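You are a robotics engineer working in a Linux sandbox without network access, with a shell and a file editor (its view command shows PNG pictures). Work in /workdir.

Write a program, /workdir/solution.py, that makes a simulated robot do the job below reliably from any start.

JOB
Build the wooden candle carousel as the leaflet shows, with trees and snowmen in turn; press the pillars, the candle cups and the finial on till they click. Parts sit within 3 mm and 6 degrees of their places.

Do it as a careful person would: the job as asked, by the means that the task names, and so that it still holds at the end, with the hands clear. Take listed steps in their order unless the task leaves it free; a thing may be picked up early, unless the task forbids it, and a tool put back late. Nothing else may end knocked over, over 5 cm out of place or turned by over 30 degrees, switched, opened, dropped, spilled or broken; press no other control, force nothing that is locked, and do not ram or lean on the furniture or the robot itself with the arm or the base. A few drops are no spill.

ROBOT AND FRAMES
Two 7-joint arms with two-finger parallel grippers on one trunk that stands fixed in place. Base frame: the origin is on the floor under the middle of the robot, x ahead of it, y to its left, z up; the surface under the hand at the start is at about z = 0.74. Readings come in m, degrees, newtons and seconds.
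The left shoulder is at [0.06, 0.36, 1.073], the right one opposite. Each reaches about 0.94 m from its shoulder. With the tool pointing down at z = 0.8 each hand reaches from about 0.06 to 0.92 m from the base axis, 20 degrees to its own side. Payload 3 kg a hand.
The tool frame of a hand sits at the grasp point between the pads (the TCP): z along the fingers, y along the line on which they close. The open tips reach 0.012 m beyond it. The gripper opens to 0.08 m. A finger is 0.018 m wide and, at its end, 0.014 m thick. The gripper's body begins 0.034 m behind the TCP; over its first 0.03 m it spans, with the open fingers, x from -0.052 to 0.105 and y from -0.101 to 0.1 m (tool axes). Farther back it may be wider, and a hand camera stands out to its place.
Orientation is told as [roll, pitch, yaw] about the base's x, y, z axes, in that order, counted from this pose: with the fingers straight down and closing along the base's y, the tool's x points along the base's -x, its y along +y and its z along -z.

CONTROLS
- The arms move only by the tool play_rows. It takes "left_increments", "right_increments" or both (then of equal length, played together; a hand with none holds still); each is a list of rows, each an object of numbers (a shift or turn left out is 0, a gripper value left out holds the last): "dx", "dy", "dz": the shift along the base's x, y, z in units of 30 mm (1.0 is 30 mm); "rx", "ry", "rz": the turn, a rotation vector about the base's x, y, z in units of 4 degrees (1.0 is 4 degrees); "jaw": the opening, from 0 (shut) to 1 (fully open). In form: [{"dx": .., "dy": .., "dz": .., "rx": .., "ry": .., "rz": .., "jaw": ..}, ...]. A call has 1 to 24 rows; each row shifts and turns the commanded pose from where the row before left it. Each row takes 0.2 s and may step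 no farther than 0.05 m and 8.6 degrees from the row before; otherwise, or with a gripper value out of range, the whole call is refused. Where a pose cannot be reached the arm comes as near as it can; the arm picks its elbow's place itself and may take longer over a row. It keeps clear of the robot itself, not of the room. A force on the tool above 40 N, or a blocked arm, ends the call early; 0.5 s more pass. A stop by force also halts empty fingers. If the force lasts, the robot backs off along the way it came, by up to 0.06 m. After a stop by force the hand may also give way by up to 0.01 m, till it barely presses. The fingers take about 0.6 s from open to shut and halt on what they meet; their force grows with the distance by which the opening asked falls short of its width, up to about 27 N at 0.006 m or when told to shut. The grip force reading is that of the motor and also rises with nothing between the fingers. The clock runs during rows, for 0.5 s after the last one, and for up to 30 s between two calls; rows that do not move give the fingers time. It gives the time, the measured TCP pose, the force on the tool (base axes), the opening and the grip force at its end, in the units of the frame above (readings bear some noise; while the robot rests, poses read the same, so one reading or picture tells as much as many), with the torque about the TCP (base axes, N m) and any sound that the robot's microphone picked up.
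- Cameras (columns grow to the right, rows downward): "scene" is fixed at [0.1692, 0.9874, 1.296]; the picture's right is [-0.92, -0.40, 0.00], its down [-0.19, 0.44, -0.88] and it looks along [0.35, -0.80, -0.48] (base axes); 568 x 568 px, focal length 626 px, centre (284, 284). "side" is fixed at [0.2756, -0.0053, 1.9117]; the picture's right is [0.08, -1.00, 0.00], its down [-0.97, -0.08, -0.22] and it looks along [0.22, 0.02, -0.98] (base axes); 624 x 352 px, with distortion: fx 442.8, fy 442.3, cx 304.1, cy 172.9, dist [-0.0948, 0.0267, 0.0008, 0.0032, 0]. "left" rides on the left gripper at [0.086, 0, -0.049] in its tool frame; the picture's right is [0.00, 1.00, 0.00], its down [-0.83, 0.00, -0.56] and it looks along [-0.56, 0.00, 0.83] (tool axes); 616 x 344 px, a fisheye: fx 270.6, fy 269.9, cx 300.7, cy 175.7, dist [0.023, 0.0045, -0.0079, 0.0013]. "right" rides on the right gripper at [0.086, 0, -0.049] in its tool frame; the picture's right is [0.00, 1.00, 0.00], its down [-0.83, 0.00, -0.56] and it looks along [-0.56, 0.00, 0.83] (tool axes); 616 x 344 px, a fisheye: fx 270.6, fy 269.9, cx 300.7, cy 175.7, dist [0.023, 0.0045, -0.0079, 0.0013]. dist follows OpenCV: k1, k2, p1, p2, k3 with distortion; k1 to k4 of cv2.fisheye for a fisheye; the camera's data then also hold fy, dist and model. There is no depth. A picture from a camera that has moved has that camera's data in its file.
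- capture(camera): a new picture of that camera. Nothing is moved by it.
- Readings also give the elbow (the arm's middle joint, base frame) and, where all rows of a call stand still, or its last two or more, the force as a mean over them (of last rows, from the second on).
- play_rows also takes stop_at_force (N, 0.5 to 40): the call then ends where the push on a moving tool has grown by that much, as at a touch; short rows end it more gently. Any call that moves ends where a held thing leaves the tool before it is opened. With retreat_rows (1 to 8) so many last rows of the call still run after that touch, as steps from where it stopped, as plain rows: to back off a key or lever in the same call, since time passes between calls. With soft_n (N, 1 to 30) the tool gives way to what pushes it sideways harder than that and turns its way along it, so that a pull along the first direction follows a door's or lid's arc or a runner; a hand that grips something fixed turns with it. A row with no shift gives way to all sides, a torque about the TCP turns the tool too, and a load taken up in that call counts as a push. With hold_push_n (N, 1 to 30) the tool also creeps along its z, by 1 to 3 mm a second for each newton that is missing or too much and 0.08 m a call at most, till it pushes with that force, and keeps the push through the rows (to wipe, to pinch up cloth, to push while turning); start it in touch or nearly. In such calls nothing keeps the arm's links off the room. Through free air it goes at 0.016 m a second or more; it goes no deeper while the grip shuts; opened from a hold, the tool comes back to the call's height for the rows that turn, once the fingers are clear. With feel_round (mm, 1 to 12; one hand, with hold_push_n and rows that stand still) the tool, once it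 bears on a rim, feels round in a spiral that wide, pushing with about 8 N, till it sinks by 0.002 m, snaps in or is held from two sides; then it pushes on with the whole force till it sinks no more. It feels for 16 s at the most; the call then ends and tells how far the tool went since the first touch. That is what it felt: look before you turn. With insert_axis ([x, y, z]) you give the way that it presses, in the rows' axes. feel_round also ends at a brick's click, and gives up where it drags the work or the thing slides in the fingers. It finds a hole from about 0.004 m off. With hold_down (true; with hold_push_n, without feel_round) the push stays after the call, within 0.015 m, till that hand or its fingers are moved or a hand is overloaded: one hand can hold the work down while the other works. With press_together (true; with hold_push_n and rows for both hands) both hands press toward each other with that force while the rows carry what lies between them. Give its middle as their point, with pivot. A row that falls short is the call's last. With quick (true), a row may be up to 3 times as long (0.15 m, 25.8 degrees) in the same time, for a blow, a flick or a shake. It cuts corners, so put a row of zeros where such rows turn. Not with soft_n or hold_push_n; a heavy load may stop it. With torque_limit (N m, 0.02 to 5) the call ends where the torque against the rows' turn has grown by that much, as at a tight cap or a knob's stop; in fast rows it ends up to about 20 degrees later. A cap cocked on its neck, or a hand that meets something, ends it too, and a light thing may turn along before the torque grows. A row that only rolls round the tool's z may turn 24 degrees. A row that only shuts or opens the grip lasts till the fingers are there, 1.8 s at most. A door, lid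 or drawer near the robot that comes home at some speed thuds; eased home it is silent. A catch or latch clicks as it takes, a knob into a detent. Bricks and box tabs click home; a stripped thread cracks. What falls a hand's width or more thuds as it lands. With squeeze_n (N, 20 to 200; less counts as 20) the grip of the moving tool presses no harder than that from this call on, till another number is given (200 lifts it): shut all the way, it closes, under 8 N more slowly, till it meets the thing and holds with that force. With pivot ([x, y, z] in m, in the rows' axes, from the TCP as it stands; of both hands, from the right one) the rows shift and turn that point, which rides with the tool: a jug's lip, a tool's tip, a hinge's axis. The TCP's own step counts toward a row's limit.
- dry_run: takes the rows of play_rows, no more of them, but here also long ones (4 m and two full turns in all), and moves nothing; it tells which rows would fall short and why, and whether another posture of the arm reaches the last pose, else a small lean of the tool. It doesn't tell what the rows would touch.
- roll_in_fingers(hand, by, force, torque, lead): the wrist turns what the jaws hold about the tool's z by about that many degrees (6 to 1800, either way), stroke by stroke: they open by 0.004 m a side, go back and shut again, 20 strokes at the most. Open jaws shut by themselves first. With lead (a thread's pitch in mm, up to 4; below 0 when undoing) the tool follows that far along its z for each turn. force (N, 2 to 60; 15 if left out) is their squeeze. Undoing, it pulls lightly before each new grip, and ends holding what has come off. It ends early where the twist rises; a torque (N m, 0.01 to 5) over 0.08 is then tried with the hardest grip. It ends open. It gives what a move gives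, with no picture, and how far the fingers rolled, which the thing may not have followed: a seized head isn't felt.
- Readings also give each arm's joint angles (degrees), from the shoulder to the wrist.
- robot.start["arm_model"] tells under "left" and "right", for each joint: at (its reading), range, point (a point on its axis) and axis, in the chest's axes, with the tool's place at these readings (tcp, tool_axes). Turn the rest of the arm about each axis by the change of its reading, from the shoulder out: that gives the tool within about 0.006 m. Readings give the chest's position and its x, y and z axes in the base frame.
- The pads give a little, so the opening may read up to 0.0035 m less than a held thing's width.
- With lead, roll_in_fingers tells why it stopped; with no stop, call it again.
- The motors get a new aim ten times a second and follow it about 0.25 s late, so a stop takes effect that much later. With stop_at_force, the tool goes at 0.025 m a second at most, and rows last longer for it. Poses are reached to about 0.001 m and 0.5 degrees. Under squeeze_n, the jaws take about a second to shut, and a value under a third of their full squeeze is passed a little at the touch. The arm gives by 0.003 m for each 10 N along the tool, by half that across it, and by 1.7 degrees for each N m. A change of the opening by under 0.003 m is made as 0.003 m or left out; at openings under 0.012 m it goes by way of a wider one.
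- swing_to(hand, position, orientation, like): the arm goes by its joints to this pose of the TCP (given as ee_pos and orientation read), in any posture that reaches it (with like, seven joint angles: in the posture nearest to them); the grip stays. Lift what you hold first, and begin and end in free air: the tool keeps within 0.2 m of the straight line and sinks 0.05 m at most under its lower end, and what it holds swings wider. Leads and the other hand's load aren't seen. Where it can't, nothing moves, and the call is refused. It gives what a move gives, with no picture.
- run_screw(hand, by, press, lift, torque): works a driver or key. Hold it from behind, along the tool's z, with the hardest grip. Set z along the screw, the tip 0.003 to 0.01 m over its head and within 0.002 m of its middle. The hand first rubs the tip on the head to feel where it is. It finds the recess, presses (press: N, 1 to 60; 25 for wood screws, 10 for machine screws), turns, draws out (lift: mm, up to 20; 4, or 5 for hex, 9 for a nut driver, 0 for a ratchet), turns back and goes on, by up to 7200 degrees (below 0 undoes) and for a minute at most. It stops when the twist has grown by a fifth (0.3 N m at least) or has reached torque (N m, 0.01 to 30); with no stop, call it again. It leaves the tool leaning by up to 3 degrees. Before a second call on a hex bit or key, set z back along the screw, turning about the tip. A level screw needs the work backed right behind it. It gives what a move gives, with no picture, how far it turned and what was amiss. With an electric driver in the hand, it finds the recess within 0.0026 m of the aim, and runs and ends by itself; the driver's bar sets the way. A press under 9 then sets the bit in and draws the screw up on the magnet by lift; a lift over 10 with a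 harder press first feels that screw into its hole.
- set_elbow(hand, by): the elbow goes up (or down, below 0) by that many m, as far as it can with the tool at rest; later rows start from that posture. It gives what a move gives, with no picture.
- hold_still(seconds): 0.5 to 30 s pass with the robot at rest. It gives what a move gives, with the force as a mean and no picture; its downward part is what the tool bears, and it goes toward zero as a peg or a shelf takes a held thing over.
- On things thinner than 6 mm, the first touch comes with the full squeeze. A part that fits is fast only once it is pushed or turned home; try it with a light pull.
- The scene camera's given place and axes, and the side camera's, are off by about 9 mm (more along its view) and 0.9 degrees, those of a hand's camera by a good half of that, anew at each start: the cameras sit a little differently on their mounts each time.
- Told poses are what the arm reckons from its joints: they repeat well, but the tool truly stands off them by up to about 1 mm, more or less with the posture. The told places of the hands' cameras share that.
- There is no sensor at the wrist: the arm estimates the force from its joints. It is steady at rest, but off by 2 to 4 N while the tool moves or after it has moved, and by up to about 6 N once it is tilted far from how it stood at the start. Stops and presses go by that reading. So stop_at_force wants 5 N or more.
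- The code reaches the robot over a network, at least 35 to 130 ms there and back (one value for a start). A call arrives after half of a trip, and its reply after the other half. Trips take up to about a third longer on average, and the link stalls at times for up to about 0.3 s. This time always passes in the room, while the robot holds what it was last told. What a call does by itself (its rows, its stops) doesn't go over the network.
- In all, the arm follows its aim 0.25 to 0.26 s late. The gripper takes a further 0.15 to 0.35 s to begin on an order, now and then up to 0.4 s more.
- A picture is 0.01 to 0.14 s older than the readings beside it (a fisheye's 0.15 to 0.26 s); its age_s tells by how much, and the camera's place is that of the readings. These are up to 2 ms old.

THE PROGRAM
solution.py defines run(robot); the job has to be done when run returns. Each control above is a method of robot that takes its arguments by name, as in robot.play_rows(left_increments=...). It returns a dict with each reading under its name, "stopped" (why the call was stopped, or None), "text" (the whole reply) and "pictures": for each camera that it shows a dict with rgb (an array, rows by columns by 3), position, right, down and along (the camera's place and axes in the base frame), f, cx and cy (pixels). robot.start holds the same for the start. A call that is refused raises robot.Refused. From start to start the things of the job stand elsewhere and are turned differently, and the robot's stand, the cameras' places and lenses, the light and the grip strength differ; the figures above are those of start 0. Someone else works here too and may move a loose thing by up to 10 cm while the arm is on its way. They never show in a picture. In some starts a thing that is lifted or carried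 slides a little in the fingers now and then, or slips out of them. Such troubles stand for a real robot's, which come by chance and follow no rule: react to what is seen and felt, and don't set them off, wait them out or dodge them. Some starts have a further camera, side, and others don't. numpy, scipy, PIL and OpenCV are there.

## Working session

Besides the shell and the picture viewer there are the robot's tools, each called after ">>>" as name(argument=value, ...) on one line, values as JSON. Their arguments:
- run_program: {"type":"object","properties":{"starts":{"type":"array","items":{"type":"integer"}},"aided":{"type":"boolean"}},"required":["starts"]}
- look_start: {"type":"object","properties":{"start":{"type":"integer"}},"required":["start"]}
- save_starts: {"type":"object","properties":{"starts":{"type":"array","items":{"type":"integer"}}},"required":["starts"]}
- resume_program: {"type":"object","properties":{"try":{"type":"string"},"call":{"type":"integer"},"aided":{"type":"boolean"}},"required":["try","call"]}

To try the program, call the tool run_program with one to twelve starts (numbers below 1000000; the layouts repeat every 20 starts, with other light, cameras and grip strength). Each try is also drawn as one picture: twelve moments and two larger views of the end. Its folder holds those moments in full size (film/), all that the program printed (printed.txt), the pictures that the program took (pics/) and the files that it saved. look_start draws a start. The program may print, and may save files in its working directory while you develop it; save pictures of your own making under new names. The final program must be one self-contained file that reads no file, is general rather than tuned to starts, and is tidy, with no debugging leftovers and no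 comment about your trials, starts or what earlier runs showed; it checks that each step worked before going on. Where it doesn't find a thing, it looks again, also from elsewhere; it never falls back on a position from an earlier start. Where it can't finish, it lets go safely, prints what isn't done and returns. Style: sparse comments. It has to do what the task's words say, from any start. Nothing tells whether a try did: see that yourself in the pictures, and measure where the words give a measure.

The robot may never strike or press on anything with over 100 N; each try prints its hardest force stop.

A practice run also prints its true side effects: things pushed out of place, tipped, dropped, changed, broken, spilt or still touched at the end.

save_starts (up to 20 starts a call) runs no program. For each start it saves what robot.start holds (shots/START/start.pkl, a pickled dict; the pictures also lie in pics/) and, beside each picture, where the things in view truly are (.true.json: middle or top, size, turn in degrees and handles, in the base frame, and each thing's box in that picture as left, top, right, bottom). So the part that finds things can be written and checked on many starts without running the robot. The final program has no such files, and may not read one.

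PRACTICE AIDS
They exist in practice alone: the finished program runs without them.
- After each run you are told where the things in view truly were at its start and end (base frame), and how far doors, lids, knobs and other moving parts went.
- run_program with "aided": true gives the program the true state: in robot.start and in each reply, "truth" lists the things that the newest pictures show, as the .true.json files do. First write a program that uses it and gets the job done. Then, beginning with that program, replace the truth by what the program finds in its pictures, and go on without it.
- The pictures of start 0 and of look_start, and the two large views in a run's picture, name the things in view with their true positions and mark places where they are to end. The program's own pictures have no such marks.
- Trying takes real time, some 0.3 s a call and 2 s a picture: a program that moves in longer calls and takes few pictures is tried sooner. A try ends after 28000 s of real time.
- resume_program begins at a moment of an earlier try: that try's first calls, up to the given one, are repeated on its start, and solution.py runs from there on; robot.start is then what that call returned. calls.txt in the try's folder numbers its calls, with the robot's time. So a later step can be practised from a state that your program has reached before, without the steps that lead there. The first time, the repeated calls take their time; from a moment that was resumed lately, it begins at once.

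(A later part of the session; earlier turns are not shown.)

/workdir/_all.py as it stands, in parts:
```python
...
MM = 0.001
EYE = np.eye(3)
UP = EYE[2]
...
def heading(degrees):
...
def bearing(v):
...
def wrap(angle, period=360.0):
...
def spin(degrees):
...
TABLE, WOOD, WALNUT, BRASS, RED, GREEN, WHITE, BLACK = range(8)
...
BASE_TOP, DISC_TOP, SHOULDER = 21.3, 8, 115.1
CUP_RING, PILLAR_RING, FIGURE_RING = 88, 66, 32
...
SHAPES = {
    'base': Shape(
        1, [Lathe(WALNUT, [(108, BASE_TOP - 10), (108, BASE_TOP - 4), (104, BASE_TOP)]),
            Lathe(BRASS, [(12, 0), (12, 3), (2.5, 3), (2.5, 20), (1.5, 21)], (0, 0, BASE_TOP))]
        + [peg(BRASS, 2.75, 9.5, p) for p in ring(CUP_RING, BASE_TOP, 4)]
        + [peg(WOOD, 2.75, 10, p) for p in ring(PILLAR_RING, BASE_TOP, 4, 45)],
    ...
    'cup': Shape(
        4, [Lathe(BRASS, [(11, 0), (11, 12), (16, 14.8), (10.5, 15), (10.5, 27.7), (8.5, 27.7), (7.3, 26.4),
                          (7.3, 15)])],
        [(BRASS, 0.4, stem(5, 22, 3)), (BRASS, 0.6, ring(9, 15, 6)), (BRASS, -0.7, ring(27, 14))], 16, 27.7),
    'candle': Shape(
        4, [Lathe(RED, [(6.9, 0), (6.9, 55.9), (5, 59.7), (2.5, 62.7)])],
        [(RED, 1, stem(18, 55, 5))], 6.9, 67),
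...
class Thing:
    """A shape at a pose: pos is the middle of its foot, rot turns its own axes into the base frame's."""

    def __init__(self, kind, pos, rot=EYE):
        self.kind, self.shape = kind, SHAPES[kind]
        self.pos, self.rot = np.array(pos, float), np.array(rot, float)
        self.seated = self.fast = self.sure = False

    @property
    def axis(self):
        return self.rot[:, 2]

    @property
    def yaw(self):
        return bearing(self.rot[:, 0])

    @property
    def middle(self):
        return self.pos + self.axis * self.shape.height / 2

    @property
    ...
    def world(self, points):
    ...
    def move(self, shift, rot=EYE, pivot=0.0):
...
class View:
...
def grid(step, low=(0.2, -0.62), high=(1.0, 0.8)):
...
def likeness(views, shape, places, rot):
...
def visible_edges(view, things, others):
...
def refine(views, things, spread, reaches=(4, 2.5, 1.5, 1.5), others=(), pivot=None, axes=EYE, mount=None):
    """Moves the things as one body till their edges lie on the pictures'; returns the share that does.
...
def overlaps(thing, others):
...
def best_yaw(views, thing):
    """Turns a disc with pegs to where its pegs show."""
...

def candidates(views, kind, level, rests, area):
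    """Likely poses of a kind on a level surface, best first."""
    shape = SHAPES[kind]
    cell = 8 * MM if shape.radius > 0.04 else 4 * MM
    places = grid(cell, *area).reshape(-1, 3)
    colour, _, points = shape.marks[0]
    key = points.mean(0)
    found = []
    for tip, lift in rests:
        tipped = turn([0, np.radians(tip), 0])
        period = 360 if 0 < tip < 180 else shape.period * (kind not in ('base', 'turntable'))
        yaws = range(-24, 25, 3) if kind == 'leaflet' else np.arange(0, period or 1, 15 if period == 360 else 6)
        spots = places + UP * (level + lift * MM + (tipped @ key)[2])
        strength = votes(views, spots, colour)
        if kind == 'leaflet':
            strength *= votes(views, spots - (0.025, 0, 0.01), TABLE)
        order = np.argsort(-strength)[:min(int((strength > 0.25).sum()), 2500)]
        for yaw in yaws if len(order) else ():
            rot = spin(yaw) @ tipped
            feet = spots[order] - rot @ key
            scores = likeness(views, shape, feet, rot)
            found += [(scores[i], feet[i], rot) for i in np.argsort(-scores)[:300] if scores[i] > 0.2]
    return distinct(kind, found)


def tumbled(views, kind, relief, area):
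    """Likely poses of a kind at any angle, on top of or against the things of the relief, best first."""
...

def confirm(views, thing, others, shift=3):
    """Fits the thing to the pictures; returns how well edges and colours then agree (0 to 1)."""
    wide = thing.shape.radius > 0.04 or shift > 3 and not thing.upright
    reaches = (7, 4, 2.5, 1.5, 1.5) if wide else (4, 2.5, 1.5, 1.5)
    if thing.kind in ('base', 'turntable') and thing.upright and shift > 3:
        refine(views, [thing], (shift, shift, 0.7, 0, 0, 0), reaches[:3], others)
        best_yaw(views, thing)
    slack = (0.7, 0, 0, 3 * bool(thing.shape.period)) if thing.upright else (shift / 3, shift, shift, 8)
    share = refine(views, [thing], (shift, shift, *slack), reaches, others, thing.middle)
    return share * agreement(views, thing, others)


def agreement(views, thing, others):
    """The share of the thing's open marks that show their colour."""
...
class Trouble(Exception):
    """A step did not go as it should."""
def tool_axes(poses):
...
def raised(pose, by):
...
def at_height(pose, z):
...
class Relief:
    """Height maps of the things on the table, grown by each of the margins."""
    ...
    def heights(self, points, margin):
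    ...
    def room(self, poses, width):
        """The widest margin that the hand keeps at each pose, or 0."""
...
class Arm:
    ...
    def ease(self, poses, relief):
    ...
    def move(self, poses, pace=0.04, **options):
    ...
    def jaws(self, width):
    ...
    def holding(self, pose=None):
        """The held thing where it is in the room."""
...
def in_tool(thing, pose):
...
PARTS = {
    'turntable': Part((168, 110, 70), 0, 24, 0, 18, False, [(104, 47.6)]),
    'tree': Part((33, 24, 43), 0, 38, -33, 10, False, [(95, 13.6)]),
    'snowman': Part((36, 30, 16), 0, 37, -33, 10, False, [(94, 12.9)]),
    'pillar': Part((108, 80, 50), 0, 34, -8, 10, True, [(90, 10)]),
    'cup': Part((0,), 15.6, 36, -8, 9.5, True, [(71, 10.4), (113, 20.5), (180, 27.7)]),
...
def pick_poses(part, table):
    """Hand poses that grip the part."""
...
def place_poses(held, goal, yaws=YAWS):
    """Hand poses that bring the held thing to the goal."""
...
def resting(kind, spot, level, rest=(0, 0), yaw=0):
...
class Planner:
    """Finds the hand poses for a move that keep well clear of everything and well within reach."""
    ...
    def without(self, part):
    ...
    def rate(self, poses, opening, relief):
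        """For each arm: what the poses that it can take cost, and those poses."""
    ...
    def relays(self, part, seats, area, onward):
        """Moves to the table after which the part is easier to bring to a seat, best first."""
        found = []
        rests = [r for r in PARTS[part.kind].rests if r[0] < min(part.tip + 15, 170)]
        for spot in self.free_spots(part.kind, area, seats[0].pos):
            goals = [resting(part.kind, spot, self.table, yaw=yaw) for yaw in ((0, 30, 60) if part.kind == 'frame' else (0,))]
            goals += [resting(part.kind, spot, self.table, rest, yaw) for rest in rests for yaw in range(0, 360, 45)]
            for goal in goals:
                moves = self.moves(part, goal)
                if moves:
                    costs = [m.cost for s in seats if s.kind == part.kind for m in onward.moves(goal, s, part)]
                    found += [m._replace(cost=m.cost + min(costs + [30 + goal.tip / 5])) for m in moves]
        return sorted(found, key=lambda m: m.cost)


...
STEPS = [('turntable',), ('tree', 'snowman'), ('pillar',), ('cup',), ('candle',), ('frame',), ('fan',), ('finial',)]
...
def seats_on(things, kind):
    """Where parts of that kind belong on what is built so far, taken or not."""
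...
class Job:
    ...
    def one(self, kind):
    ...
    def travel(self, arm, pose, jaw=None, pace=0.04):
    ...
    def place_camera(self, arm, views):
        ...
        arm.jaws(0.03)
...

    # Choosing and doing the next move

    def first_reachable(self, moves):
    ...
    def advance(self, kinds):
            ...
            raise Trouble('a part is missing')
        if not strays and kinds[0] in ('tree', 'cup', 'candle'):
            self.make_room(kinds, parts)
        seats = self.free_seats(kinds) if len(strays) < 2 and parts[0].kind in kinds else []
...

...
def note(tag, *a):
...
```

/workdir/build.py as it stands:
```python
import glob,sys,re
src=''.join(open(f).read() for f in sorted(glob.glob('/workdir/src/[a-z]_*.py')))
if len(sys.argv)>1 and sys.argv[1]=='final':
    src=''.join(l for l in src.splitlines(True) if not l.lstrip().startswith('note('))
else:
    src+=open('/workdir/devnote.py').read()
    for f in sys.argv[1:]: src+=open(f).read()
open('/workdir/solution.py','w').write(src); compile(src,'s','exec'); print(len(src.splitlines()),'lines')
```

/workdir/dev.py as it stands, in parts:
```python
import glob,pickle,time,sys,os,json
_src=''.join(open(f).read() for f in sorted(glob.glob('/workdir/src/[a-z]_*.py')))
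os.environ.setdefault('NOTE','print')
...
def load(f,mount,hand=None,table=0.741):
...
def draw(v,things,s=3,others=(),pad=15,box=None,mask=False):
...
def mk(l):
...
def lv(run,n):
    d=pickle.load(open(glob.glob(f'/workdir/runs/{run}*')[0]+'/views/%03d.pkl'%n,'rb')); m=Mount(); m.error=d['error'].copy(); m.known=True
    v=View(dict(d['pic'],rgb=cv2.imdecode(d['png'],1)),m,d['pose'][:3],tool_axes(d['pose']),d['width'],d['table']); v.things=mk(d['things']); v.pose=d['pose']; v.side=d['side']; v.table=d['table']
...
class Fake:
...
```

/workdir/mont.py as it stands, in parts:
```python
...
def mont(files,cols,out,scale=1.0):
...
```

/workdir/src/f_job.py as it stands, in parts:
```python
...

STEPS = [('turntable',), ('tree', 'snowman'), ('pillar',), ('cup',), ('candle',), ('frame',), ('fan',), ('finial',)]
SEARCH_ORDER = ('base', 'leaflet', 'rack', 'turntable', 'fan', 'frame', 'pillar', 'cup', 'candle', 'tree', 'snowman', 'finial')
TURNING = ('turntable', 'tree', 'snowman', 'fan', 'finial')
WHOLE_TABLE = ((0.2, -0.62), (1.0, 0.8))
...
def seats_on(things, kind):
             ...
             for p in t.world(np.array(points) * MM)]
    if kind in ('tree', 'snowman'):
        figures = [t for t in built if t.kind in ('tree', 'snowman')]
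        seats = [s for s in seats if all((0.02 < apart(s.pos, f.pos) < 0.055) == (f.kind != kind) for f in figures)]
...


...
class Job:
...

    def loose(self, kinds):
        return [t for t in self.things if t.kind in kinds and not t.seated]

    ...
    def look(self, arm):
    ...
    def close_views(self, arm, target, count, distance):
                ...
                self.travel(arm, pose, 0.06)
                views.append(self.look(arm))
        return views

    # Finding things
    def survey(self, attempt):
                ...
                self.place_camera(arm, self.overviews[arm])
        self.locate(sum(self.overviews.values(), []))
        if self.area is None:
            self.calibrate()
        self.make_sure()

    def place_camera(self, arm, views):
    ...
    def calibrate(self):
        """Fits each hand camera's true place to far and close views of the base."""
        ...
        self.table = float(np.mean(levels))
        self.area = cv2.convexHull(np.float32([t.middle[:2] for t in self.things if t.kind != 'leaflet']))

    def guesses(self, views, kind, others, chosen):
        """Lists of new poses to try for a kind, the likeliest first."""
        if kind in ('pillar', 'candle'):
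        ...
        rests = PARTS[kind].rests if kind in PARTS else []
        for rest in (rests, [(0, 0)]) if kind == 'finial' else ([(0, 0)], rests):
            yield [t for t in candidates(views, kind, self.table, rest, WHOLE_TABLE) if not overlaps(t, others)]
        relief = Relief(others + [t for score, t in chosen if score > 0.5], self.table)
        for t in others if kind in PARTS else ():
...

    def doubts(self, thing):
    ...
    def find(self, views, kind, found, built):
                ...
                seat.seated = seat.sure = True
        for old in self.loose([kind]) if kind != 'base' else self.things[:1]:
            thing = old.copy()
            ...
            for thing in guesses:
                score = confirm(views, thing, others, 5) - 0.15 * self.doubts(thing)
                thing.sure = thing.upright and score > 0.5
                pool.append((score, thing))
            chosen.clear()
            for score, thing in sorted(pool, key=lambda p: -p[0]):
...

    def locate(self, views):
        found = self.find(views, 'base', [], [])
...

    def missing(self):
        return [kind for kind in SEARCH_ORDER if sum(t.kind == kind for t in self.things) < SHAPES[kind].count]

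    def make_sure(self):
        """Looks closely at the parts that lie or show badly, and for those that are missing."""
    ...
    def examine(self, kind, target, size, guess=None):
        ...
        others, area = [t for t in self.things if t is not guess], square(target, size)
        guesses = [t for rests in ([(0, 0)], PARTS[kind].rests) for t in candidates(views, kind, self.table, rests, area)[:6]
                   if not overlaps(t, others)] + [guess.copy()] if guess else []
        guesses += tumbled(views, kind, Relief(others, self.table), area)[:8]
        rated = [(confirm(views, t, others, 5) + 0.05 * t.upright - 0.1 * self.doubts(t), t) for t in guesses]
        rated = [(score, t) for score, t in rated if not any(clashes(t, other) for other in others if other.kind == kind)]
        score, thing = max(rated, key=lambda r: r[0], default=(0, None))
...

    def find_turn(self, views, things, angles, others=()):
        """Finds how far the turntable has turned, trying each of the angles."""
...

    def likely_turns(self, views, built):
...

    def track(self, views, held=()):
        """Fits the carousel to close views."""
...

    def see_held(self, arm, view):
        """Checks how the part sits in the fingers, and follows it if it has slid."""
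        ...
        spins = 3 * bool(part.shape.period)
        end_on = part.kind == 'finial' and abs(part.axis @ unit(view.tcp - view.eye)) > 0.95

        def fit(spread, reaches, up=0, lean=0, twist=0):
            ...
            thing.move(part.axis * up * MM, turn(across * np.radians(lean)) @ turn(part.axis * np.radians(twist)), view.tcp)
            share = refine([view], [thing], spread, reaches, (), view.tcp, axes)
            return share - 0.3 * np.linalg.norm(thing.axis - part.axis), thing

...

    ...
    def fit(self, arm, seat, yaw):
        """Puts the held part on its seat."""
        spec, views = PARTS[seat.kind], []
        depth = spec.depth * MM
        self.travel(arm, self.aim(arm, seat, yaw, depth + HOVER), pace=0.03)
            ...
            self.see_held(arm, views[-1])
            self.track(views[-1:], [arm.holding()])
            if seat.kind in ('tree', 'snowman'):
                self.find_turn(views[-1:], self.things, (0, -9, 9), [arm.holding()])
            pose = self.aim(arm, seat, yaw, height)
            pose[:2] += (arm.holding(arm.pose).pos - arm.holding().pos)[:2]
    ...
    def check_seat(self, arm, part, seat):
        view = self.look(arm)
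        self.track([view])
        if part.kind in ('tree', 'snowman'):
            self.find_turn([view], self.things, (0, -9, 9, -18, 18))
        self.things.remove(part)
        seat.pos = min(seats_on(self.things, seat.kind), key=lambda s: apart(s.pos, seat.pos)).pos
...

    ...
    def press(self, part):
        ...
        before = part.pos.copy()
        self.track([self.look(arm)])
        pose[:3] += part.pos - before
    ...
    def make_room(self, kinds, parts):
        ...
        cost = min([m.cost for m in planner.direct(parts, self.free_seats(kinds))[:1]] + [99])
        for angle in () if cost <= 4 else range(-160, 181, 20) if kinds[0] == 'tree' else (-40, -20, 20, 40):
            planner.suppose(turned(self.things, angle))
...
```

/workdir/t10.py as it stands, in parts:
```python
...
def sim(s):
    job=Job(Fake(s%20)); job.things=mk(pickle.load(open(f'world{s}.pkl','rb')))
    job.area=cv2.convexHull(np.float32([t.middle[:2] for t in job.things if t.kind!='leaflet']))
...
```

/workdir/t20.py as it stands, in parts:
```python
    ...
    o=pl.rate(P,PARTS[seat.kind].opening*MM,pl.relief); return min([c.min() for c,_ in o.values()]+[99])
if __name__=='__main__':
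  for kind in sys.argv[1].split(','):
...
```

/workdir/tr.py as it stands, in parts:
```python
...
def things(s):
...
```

```bash
cd /workdir; for r in runs/008_start104 runs/009*; do awk -v r=$(basename $r) '$2=="picture"{p=$3} $2=="held" && $4<0.45 {printf "%s #%s %s %s", r,p,$3,$4; getline; print " -> " substr($0,1,110)}' $r/log.txt; done; python3 - <<'E'
import os
os.environ['NOTE']='off'
from dev import *
ims=[]
for run,n in [(l.split()[0],int(l.split()[1])) for l in os.popen("""for r in runs/008_start104 runs/009*; do awk -v r=$(basename $r) '$2=="picture"{p=$3} $2=="held" && $4<0.45 {print r,p}' $r/log.txt; done""")]:
    v=lv(run,n); im=draw(v,[v.held],1.5,box=(200,130,410,344)); cv2.putText(im,run[-3:]+' %d'%n,(5,15),0,.5,(0,0,255),2); ims.append(im)
mont(ims,5,'v/a.jpg')
E
```

```text
008_start104 #114 fan 0.08 -> 889.1 slid 0.84 [-0.98 0.40 0.25] [0.19 -0.08 7.90]
009_start111 #103 cup 0.21 -> 786.5 slid 0.74 [-6.18 0.25 -0.09] [0.15 -19.91 -0.05]
009_start112 #174 candle 0.36 -> 1414.5 slid 0.73 [-0.93 0.33 9.59] [0.42 -5.83 -0.04]
009_start113 #124 cup 0.21 -> 997.5 slid 0.96 [-7.18 0.71 -0.03] [1.01 2.52 -0.13]
009_start113 #185 finial 0.14 -> 1518.9 TROUBLE the finial is not in the fingers as it should be
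009_start113 #224 finial 0.30 -> 1774.7 slid 0.98 [-4.21 -0.17 -0.85] [-0.09 0.07 -0.00]
009_start114 #115 tree 0.26 -> 893.9 TROUBLE the tree is not in the fingers as it should be
009_start115 #212 cup 0.09 -> 1679.8 TROUBLE the cup is not in the fingers as it should be
009_start115 #268 finial 0.17 -> 2181.3 slid 1.00 [-1.81 0.22 1.97] [0.14 0.02 0.00]
```

View /workdir/v/a.jpg

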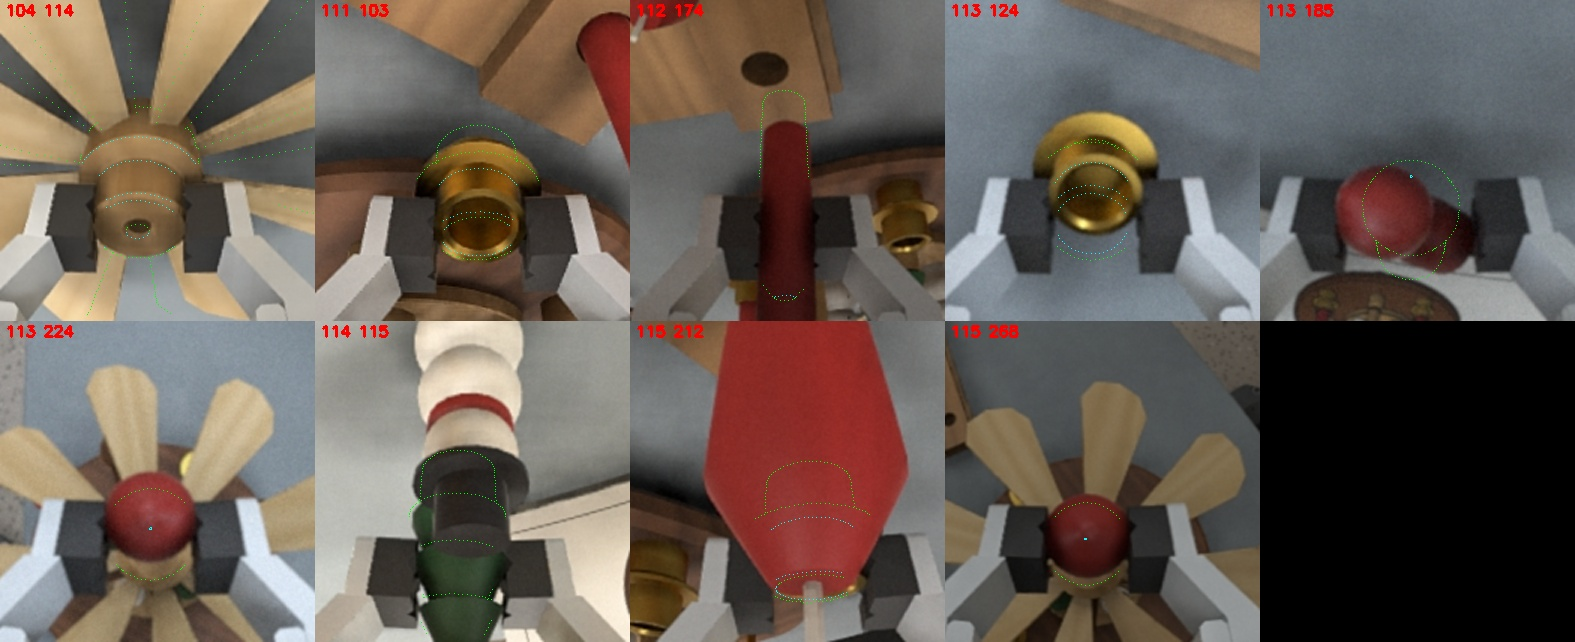

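```bash
cd /workdir; cp -r src src_009; python3 - <<'E'
import re
def sub(f,a,b,n=1):
    s=open(f).read(); assert s.count(a)>=1,(f,a); assert n==0 or s.count(a)==n,(f,a,s.count(a)); open(f,'w').write(s.replace(a,b))
B,C,D,E,F=['src/'+x+'.py' for x in('b_shapes','c_vision','d_arm','e_plan','f_job')]
sub(B,"""[(11, 0), (11, 12), (16, 14.8), (10.5, 15), (10.5, 27.7), (8.5, 27.7), (7.3, 26.4),
                          (7.3, 15)])],""","""[(3, 9), (3, 0), (11, 0), (11, 12), (16, 14.8), (10.5, 15), (10.5, 27.7), (8.5, 27.7),
                          (7.3, 26.4), (7.3, 15)])],""")
sub(B,"(5, 59.7), (2.5, 62.7)])],","(5, 59.7), (2.5, 62.7), (0.5, 62.7), (0.5, 67, WHITE)])],")
# candidates only on free ground
sub(C,'''def candidates(views, kind, level, rests, area):
    """Likely poses of a kind on a level surface, best first."""
    shape = SHAPES[kind]
    cell = 8 * MM if shape.radius > 0.04 else 4 * MM
    places = grid(cell, *area).reshape(-1, 3)
''','''def candidates(views, kind, relief, rests, area):
    """Likely poses of a kind on the free part of the table, best first."""
    shape = SHAPES[kind]
    cell = 8 * MM if shape.radius > 0.04 else 4 * MM
    places = grid(cell, *area).reshape(-1, 3)
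    places = places[relief.heights(places, 2) == 0]
''')
sub(C,"(level + lift * MM","(relief.table + lift * MM")
sub(C,'''def confirm(views''','''def likely_turns(views, disc, load):
    """How far a disc with pegs may have turned, going by the pegs and by the colours of its load."""
    bare = disc.copy()
    best_yaw(views, bare)
    angles = np.arange(-42, 43, 3) if disc.kind == 'base' else np.arange(0, 360, 8)
    scores = [sum(likeness(views, t.shape, disc.pos + (t.pos - disc.pos) @ spin(a).T[None], EYE)[0] for t in load)
              for a in angles]
    return [0, wrap(bare.yaw - disc.yaw, 90)] + list(angles[np.argsort(scores)[-3:]]) * bool(load)


def find_turn(views, things, angles, others, riders=()):
    """Turns the things about the first one's axis to where they fit best, trying each of the angles."""
    old, fits = things[0].copy(), []
    for angle in angles:
        copies = [t.copy() for t in things if t.kind != 'fan']
        for copy in copies:
            copy.move(0, spin(angle), old.pos)
        share = refine(views, copies, (0.6, 0.6, 0.3, 0, 0, 4), (5, 3, 2, 1.5), [*others, *riders])
        fits.append((share - 0.03 * bool(angle), copies[0]))
    best = max(fits, key=lambda f: f[0])[1]
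    note('turn', wrap(best.yaw - old.yaw), [f[0] for f in fits], best)
    for thing in [*things, *riders]:
        thing.move(best.pos - old.pos, best.rot @ old.rot.T, old.pos)


def confirm(views''')
s=open(F).read()
a=s.index("    def find_turn(self"); b=s.index("    def track(self")
s=s[:a]+s[b:]
open(F,'w').write(s)
sub(F,'''        self.locate(sum(self.overviews.values(), []))
        if self.area is None:
            self.calibrate()
        self.make_sure()
''','''        self.locate()
        if self.area is None:
            self.calibrate()
            self.things = self.things[:1]
            self.locate()
            self.area = cv2.convexHull(np.float32([t.middle[:2] for t in self.things if t.kind != 'leaflet']))
        self.make_sure()
''')
sub(F,'''        self.area = cv2.convexHull(np.float32([t.middle[:2] for t in self.things if t.kind != 'leaflet']))

    def guesses''','''
    def guesses''')
sub(F,'''        for rest in (rests, [(0, 0)]) if kind == 'finial' else ([(0, 0)], rests):
            yield [t for t in candidates(views, kind, self.table, rest, WHOLE_TABLE) if not overlaps(t, others)]
''','''        relief = Relief(others, self.table)
        for rest in (rests, [(0, 0)]) if kind == 'finial' else ([(0, 0)], rests):
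            yield [t for t in candidates(views, kind, relief, rest, WHOLE_TABLE) if not overlaps(t, others)]
''')
sub(F,"for old in self.loose([kind]) if kind != 'base' else self.things[:1]:","for old in self.loose([kind]):")
sub(F,'''                score = confirm(views, thing, others, 5) - 0.15 * self.doubts(thing)
                thing.sure = thing.upright and score > 0.5
                pool.append((score, thing))
''','''                score = confirm(views, thing, others, 5) - 0.15 * self.doubts(thing)
                thing.sure = thing.upright and score > 0.5
                pool.append((score - 0.1 * (kind == 'cup' and not thing.upright), thing))
''')
s=open(F).read()
a=s.index("    def locate(self"); b=s.index("    def missing(self")
s=s[:a]+'''    def locate(self):
        views, built = sum(self.overviews.values(), []), self.built
        if not built or refine(views, built, (2, 2, 0.5, 0, 0, 0.5), (5, 3, 2, 1.5)) < 0.6:
            for base in self.find(views, 'base', [], []):
                base.seated = True
                built = built or [base]
                for thing in built[::-1]:
                    thing.move(base.pos - built[0].pos)
        if not built:
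            raise Trouble('the base is not in sight')
        rotor = [t for t in built if t.kind in TURNING]
        fixed = [t for t in built if t not in rotor]
        find_turn(views, fixed, likely_turns(views, fixed[0], fixed[1:]), [], rotor)
        if rotor:
            find_turn(views, rotor, likely_turns(views, rotor[0], rotor[1:5]), fixed)
        found = built[:1]
        for kind in SEARCH_ORDER[1:]:
            found += self.find(views, kind, found, built)
        self.things = found

'''+s[b:]
open(F,'w').write(s)
sub(F,'''    def loose(self, kinds):''','''    @property
    def built(self):
        return [t for t in self.things if t.seated]

    def loose(self, kinds):''')
sub(F,'''        guesses = [t for rests in ([(0, 0)], PARTS[kind].rests) for t in candidates(views, kind, self.table, rests, area)[:6]
                   if not overlaps(t, others)] + [guess.copy()] if guess else []
        guesses += tumbled(views, kind, Relief(others, self.table), area)[:8]
        rated = [(confirm(views, t, others, 5) + 0.05 * t.upright - 0.1 * self.doubts(t), t) for t in guesses]
''','''        relief, guesses = Relief(others, self.table), []
        if guess:
            guesses = [t for rests in ([(0, 0)], PARTS[kind].rests) for t in candidates(views, kind, relief, rests, area)[:6]]
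            guesses = [t for t in guesses + [resting(kind, guess.middle, self.table)] if not overlaps(t, others)] + [guess.copy()]
        guesses += tumbled(views, kind, relief, area)[:8]
        rated = [(confirm(views, t, others, 5) + 0.08 * t.upright - 0.1 * self.doubts(t), t) for t in guesses]
''')
s=open(F).read()
a=s.index("    def track(self"); b=s.index("    def see_held(self")
s=s[:a]+'''    def track(self, view, held=(), turns=()):
        """Fits the carousel to a close view; turns are angles by which the turntable may have gone round."""
        others = [t for t in self.things if not t.seated] + list(held)
        share = refine([view], self.built, (2, 2, 0.5, 0, 0, 1), (6, 4, 2.5, 1.5, 1.5), others)
        rotor = [t for t in self.built if t.kind in TURNING]
        if rotor and (turns or share < 0.7):
            find_turn([view], rotor, turns or (0, -9, 9, -18, 18), others + [t for t in self.built if t not in rotor])
        if share < 0.7:
            share = refine([view], self.built, (2, 2, 0.5, 0, 0, 2), (10, 6, 4, 2.5, 1.5, 1.5), others)
        note('track', share, self.things[0])
        if share < 0.45:
            raise Trouble('the carousel is not where it was')

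'''+s[b:]
open(F,'w').write(s)
sub(F,'''            self.track(views[-1:], [arm.holding()])
            if seat.kind in ('tree', 'snowman'):
                self.find_turn(views[-1:], self.things, (0, -9, 9), [arm.holding()])
''','''            self.track(view, [arm.holding()], (0, -9, 9) * (seat.kind in FIGURES))
''')
sub(F,'''            views.append(self.look(arm))
            self.see_held(arm, views[-1])
''','''            view = self.look(arm)
            self.see_held(arm, view)
''')
sub(F,"        spec, views = PARTS[seat.kind], []\n","        spec = PARTS[seat.kind]\n")
sub(F,'''        self.track([view])
        if part.kind in ('tree', 'snowman'):
            self.find_turn([view], self.things, (0, -9, 9, -18, 18))
''','''        self.track(view, turns=(0, -9, 9, -18, 18) * (part.kind in FIGURES))
''')
sub(F,"self.track([self.look(arm)])","self.track(self.look(arm))",2)
sub(F,'''        view = self.look(arm)
        self.track([view])
        self.find_turn([view], self.things, range(-36, 37, 9))
''','''        self.track(self.look(arm), turns=range(-36, 37, 9))
''')
sub(F,"STEPS = [('turntable',), ('tree', 'snowman'), (","FIGURES = ('tree', 'snowman')\nSTEPS = [('turntable',), FIGURES, (")
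sub(F,"""    if kind in ('tree', 'snowman'):
        figures = [t for t in built if t.kind in ('tree', 'snowman')]""","""    if kind in FIGURES:
        figures = [t for t in built if t.kind in FIGURES]""")
sub(F,"kinds[0] == 'tree'","kinds == FIGURES",2)
# held part behind something else
sub(F,'''        end_on = part.kind''','''        if len(visible_edges(view, [part], self.things)) < 0.5 * len(visible_edges(view, [part], [])):
            return
        end_on = part.kind''')
sub(F,"share = refine([view], [thing], spread, reaches, (), view.tcp, axes)","share = refine([view], [thing], spread, reaches, self.things, view.tcp, axes)")
# relays must lead somewhere
sub(E,'''                    found += [m._replace(cost=m.cost + min(costs + [30 + goal.tip / 5])) for m in moves]''',
'''                    costs += [30 + goal.tip / 5] * (goal.tip < part.tip - 15)
                    found += [m._replace(cost=m.cost + min(costs)) for m in moves if costs]''')
E
grep -n "find_turn\|likely_turns\|'tree', 'snowman'" src/f_job.py; python3 build.py
```

```text
3:FIGURES = ('tree', 'snowman')
5:SEARCH_ORDER = ('base', 'leaflet', 'rack', 'turntable', 'fan', 'frame', 'pillar', 'cup', 'candle', 'tree', 'snowman', 'finial')
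6:TURNING = ('turntable', 'tree', 'snowman', 'fan', 'finial')
227:        find_turn(views, fixed, likely_turns(views, fixed[0], fixed[1:]), [], rotor)
229:            find_turn(views, rotor, likely_turns(views, rotor[0], rotor[1:5]), fixed)
277:            find_turn([view], rotor, turns or (0, -9, 9, -18, 18), others + [t for t in self.built if t not in rotor])
1844 lines
```

```bash
cd /workdir; cat > ed.py <<'E'
def sub(f,a,b,n=1):
    s=open(f).read(); assert s.count(a)>=1,(f,a); assert n==0 or s.count(a)==n,(f,a,s.count(a)); open(f,'w').write(s.replace(a,b))
def cut(f,a,b,new):
    s=open(f).read(); i=s.index(a); j=s.index(b,i); open(f,'w').write(s[:i]+new+s[j:])
A,B,C,D,E,F=['/workdir/src/'+x+'.py' for x in('a_head','b_shapes','c_vision','d_arm','e_plan','f_job')]
E
python3 - <<'X'
from ed import *
sub(F,"TURNING = ('turntable', 'tree', 'snowman', 'fan', 'finial')","TURNING = ('turntable', *FIGURES)")
sub(C,"copies = [t.copy() for t in things if t.kind != 'fan']","copies = [t.copy() for t in things]")
sub(C,'''    bare = disc.copy()
''','''    if disc.kind == 'fan':
        return [0, -15, 15]
    bare = disc.copy()
''')
sub(C,"How far a disc with pegs may have turned, going by the pegs and by the colours of its load.","How far a disc may have turned, going by its pegs and by the colours of its load.")
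cut(F,"    def locate(self","    def missing(self",'''    def locate(self):
        views = sum(self.overviews.values(), [])
        if not self.things or refine(views, self.built, (2, 2, 0.5, 0, 0, 0.5), (5, 3, 2, 1.5)) < 0.6:
            for base in self.find(views, 'base', [], []):
                base.seated = True
                self.things = self.things or [base]
                for thing in self.built[::-1]:
                    thing.move(base.pos - self.things[0].pos)
        if not self.things:
            raise Trouble('the base is not in sight')
        riders = sum(self.rotors, [])
        fixed = [t for t in self.built if t not in riders]
        find_turn(views, fixed, likely_turns(views, fixed[0], fixed[1:]), [], riders)
        for rotor in self.rotors:
            find_turn(views, rotor, likely_turns(views, rotor[0], rotor[1:]), [t for t in self.built if t not in rotor])
        found = self.things[:1]
        for kind in SEARCH_ORDER[1:]:
            found += self.find(views, kind, found, self.built)
        self.things = found

''')
sub(F,'''    def loose(self, kinds):''','''    @property
    def rotors(self):
        """What can go round by itself: the fan, and the turntable with its figures."""
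        return [group for kinds in (('fan',), TURNING) if (group := [t for t in self.built if t.kind in kinds])]

    def loose(self, kinds):''')
sub(F,'''        rotor = [t for t in self.built if t.kind in TURNING]
        if rotor and (turns or share < 0.7):
''','''        for rotor in self.rotors[:1] if turns or share < 0.7 else ():
''')
sub(F,'''    # Choosing and doing the next move
''','''    def slide_base(self, goal):
        """Slides the bare base over the table, held by two of its pegs."""
        base, poses = self.one('base'), []
        for angle, side in itertools.product(range(0, 360, 90), (-45, 45)):
            a, b = base.world(np.array([CUP_RING * heading(angle), PILLAR_RING * heading(angle + side)]) * MM)
            poses += [(*(a + b) / 2 + UP * (BASE_TOP + 14) * MM, 0, 0, bearing(b - a) + yaw) for yaw in (-90, 90)]
        turning, options = wrap(goal.yaw - base.yaw), []
        planner = Planner(self.arms, self.things, self.table)
        for arm, rated in planner.rate(np.array(poses), 0.08, planner.relief).items():
            for cost, pose in zip(*rated):
                sweep = np.array([(*base.pos + (goal.pos - base.pos) * t + spin(turning * t) @ (pose[:3] - base.pos),
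                                   0, 0, pose[5] + turning * t) for t in np.linspace(0, 1, 7)])
                if planner.without(base).room(sweep, 0.08).min() > 4:
                    options.append((cost - min(arm.ease(sweep, planner.relief).min(), 80) / 10, arm, sweep))
        if not options:
            return
        _, arm, sweep = min(options, key=lambda o: o[0])
        self.travel(arm, raised(sweep[0], 0.05), 0.08)
        before = base.pos.copy()
        self.track(self.look(arm))
        sweep[:, :3] += base.pos - before
        arm.move([at_height(sweep[0], arm.pose[2]), sweep[0]], 0.005, stop_at_force=8)
        arm.jaws(0)
        arm.move(sweep, 0.006, settle=2)
        arm.jaws(0.08)
        base.pos, base.rot = goal.pos, goal.rot
        arm.move(raised(arm.pose, 0.05), 0.015, settle=2)
        self.track(self.look(arm))

    # Choosing and doing the next move

    def farthest_cup(self, base):
        """What the cups at the back would cost with the base there."""
        things = [base, self.one('leaflet')]
        for kind in ('turntable', 'pillar'):
            base.seated = True
            things += seats_on(things, kind)
        planner, cup = Planner(self.arms, things, self.table), resting('cup', base.pos, self.table)
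        grips = [in_tool(cup, pose) for pose in pick_poses(cup, self.table) if pose[5] == 0]
        costs = []
        for seat in sorted(seats_on(things, 'cup'), key=lambda s: -s.pos[0])[:2]:
            rated = planner.rate(np.vstack([place_poses(held, seat) for held in grips]), PARTS['cup'].opening * MM, planner.relief)
            costs.append(min([cost.min() for cost, _ in rated.values()] + [40]))
        return max(costs)

    def bring_in_reach(self):
        """Turns the base and draws it nearer, as little as will do, if its far side is out of reach."""
        base = self.one('base')
        cost = self.farthest_cup(base.copy())
        posts, options = Relief(self.things[1:], self.table).posts, [(cost, base)]
        for shift, angle in itertools.product((0, 0.02, 0.04), (0, -14, 14, -26, 26, -45, 45)) if cost > 5 else ():
            goal = Thing('base', base.pos - (shift, 0, 0), base.rot @ spin(angle))
            gap = (np.linalg.norm(posts[:, :2] - goal.pos[:2], axis=1) - posts[:, 2]).min() - base.shape.radius
            if gap > 0.015 or not shift:
                options.append((self.farthest_cup(goal) + 2 + 30 * shift + abs(angle) / 25 + 8 * (abs(angle) > 30), goal))
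        goal = min(options, key=lambda o: o[0])[1]
        note('reach', [x for o in sorted(options, key=lambda o: o[0])[:3] for x in o], cost)
        if goal is not base:
            self.slide_base(goal)
''')
sub(F,'''        if not strays and kinds[0] in ('tree', 'cup', 'candle'):
''','''        if not strays and kinds == STEPS[0]:
            self.bring_in_reach()
        if not strays and kinds[0] in ('tree', 'cup', 'candle'):
''')
sub(F,'''        things = [base, self.one('leaflet')]
        for kind in ('turntable', 'pillar'):
            base.seated = True
            things += seats_on(things, kind)
''','''        base.seated = True
        things = [base, self.one('leaflet')] + seats_on([base], 'turntable') + seats_on([base], 'pillar')
''')
X
python3 build.py; cat > t21.py <<'E'
"""offline first survey replay: t21.py RUN..."""
import os; os.environ.setdefault('NOTE','off')
from dev import *
import _all
NAMES={'candle cup':'cup','carousel base':'base','carousel fan':'fan','carousel pillar':'pillar','carousel top frame':'frame','carousel turntable':'turntable','red candle':'candle','wooden fir tree':'tree','wooden snowman':'snowman'}
def replay(run):
    s=int(run[-3:]); job=Job(Fake(s%20)); t0=time.time()
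    def get(n):
        d=pickle.load(open(glob.glob(f'/workdir/runs/{run}*')[0]+'/views/%03d.pkl'%n,'rb')); arm=[a for a in job.arms if a.side==d['side']][0]
        return arm,View(dict(d['pic'],rgb=cv2.imdecode(d['png'],1)),arm.mount,d['pose'][:3],tool_axes(d['pose']),d['width'],job.table)
    for k in (0,5):
        vs=[get(k+i) for i in range(1,6)]; arm=vs[0][0]; job.overviews[arm]=[v for _,v in vs]; job.place_camera(arm,job.overviews[arm])
    log=open(glob.glob(f'/workdir/runs/{run}*')[0]+'/log.txt').read(); ns=[int(l.split()[3])-5 for l in log.splitlines() if ' calibrate ' in l][:2]
    todo=[range(11,11+ns[0]),range(11+ns[0],11+sum(ns))]
    job.close_views=lambda arm,*a:[get(n)[1] for n in todo.pop(0)]
    job.locate(); first=job.missing(); job.calibrate(); job.things=job.things[:1]
    sc={}; _all.note=lambda tag,*a: sc.update({a[0]:a[1][::2]}) if tag=='found' else None
    job.locate()
    bad=[]
    for t in truth(s%20):
        k=NAMES[t['name']]; d=min([np.linalg.norm(x.middle[:2]-t['centre'][:2]) for x in job.things if x.kind==k]+[9])
        if d>0.004: bad.append('%s %.0f'%(k,d*1000))
    print(run,'%.0fs'%(time.time()-t0),'first missing',first,'missing',job.missing(),'BAD',bad,'unsure',[fmt(t) for t in job.loose(PARTS) if not t.sure and t.kind!='finial'],' '.join('%s%.2f'%(k[:3],min(v+[1])) for k,v in sc.items()),flush=True)
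    pickle.dump([(t.kind,t.pos,t.rot,t.seated,t.fast) for t in job.things],open(f'world{s}.pkl','wb'))
    return job
if __name__=='__main__':
    for r in sys.argv[1:]: replay(r)
E
(OMP_NUM_THREADS=1 python3 t21.py 009_start114 009_start112 009_start110 008_start100 008_start101 008_start102 > o1.txt 2>&1 &  OMP_NUM_THREADS=1 python3 t21.py 009_start111 009_start113 009_start115 008_start103 008_start104 008_start105 > o2.txt 2>&1; wait); cat o1.txt o2.txt
```

```text
1908 lines
009_start114 61s first missing [] missing [] BAD [] unsure [] lea0.89 rac0.61 tur0.85 fan0.82 fra0.87 pil0.71 cup0.64 can0.86 tre0.74 sno0.65 fin0.98
009_start112 41s first missing [] missing [] BAD [] unsure [] lea0.93 rac0.29 tur0.84 fan0.94 fra0.83 pil0.72 cup0.74 can0.82 tre0.74 sno0.57 fin0.98
009_start110 35s first missing [] missing [] BAD [] unsure [] lea0.92 rac0.67 tur0.84 fan0.94 fra0.86 pil0.77 cup0.70 can0.89 tre0.72 sno0.71 fin0.96
008_start100 33s first missing [] missing [] BAD [] unsure [] lea0.78 rac0.64 tur0.68 fan0.82 fra0.78 pil0.70 cup0.70 can0.87 tre0.74 sno0.61 fin0.83
008_start101 35s first missing [] missing [] BAD [] unsure [] lea0.95 rac0.52 tur0.79 fan0.91 fra0.82 pil0.72 cup0.72 can0.82 tre0.70 sno0.60 fin0.92
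008_start102 32s first missing [] missing [] BAD [] unsure [] lea0.92 rac0.61 tur0.86 fan0.86 fra0.86 pil0.68 cup0.74 can0.85 tre0.72 sno0.66 fin0.95
009_start111 35s first missing [] missing [] BAD [] unsure [] lea0.94 rac0.63 tur0.85 fan0.93 fra0.88 pil0.71 cup0.75 can0.84 tre0.76 sno0.64 fin0.99
009_start113 34s first missing [] missing [] BAD [] unsure [] lea0.93 rac0.30 tur0.81 fan0.90 fra0.79 pil0.71 cup0.62 can0.81 tre0.70 sno0.72 fin0.90
009_start115 34s first missing [] missing [] BAD [] unsure [] lea0.94 rac0.66 tur0.85 fan0.93 fra0.83 pil0.77 cup0.69 can0.87 tre0.73 sno0.64 fin0.98
008_start103 56s first missing [] missing [] BAD [] unsure ['<snowman 365.7 141.6 742.9 tip0.0 0.0>'] lea0.84 rac0.52 tur0.77 fan0.90 fra0.81 pil0.67 cup0.63 can0.77 tre0.70 sno0.49 fin0.84
008_start104 34s first missing [] missing [] BAD [] unsure [] lea0.94 rac0.64 tur0.86 fan0.95 fra0.88 pil0.73 cup0.72 can0.87 tre0.74 sno0.58 fin0.97
008_start105 51s first missing [] missing [] BAD [] unsure ['<snowman 360.8 -85.7 742.4 tip0.0 0.0>'] lea0.87 rac0.51 tur0.81 fan0.94 fra0.87 pil0.65 cup0.65 can0.73 tre0.57 sno0.47 fin0.93
```

```bash
cd /workdir; cat > t22.py <<'E'
from t21 import *
ims=[]
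for r in sys.argv[1:]:
    job=replay(r); rack=job.one('rack'); vs=sum(job.overviews.values(),[]); print(fmt(rack))
    print(refine(vs,[rack.copy()],(5,5,.7,0,0,3),(7,4,2.5,1.5,1.5)),agreement(vs,rack,[]),confirm(vs,rack.copy(),[t for t in job.things if t is not rack],5))
    vs=sorted(vs,key=lambda v:-len(visible_edges(v,[rack],[])))[:3]
    for v in vs:
        im=draw(v,[rack],2); ims.append(cv2.resize(im,None,fx=min(1,500/max(im.shape)),fy=min(1,500/max(im.shape))))
mont(ims,3,'v/a.jpg')
E
python3 t22.py 009_start112 009_start113
```

```text
009_start112 38s first missing [] missing [] BAD [] unsure [] lea0.93 rac0.29 tur0.84 fan0.94 fra0.83 pil0.72 cup0.74 can0.82 tre0.74 sno0.57 fin0.98
<rack 621.5 -29.7 741.9 tip0.0 10.6>
0.7909647779479326 0.6531802318050528 0.6120897511969425
009_start113 33s first missing [] missing [] BAD [] unsure [] lea0.93 rac0.30 tur0.81 fan0.90 fra0.79 pil0.71 cup0.62 can0.81 tre0.70 sno0.72 fin0.90
<rack 675.2 -246.2 740.8 tip0.0 2.7>
0.7438914027149321 0.6905053535811089 0.6280313806599808
```

View /workdir/v/a.jpg

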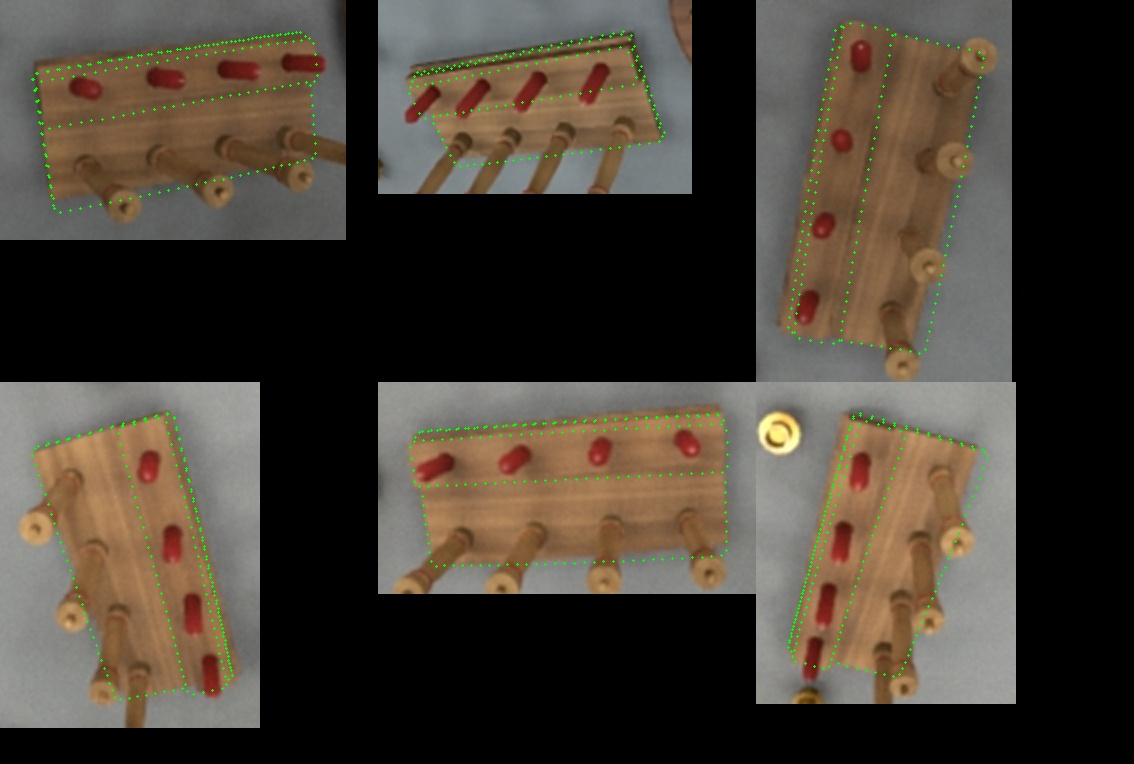

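```bash
cd /workdir; python3 - <<'X'
from ed import *
sub(C,"15 if period == 360 else 6)","15 if tip else 6)")
sub(C,"reaches = (7, 4, 2.5, 1.5, 1.5) if wide","reaches = (9, 6, 4, 2.5, 1.5, 1.5) if wide")
sub(C,"0, 0, 0), reaches[:3], others)","0, 0, 0), reaches[:4], others)")
X
python3 build.py; (OMP_NUM_THREADS=1 python3 t21.py 009_start112 009_start110 008_start101 > o1.txt 2>&1 &  OMP_NUM_THREADS=1 python3 t21.py 009_start113 008_start103 008_start105 > o2.txt 2>&1; wait); cat o1.txt o2.txt; cat > t23.py <<'E'
from dev import *
for s in sys.argv[1:]:
    job=Job(Fake(int(s)%20)); job.things=mk(pickle.load(open(f'world{s}.pkl','rb'))); job.slide_base=lambda g:print('slide',fmt(g))
    t0=time.time(); print(fmt(job.things[0])); job.bring_in_reach(); print(time.time()-t0)
E
python3 t23.py 110 108 101
```

```text
1908 lines
009_start112 48s first missing [] missing [] BAD [] unsure [] lea0.93 rac0.56 tur0.84 fan0.94 fra0.83 pil0.72 cup0.73 can0.85 tre0.75 sno0.56 fin0.97
009_start110 40s first missing [] missing [] BAD [] unsure [] lea0.92 rac0.68 tur0.85 fan0.94 fra0.86 pil0.77 cup0.70 can0.87 tre0.72 sno0.70 fin0.96
008_start101 41s first missing [] missing [] BAD [] unsure [] lea0.95 rac0.52 tur0.79 fan0.91 fra0.82 pil0.71 cup0.72 can0.83 tre0.69 sno0.61 fin0.92
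Traceback (most recent call last):
  File "/workdir/t21.py", line 3, in <module>
    from dev import *
  File "/workdir/dev.py", line 9, in <module>
    np.set_printoptions(precision=4,suppress=True,linewidth=200)
    ^^
NameError: name 'np' is not defined
<base 676.2 97.0 742.9 tip0.0 1.6 S>
0.0 reach [3.64 <base 676.2 97.0 742.9 tip0.0 27.6 S> 3.94 <base 656.2 97.0 742.9 tip0.0 27.6 S> 4.69 <base 656.2 97.0 742.9 tip0.0 15.6 S>] 40
slide <base 676.2 97.0 742.9 tip0.0 27.6 S>
1.6891224384307861
<base 691.8 177.4 741.2 tip0.0 67.4 S>
0.0 reach [2.45 <base 691.8 177.4 741.2 tip0.0 67.4 S>] 2.45
0.12913250923156738
<base 623.4 133.8 740.7 tip0.0 84.5 S>
0.0 reach [1.22 <base 623.4 133.8 740.7 tip0.0 84.5 S>] 1.22
0.11534667015075684
```

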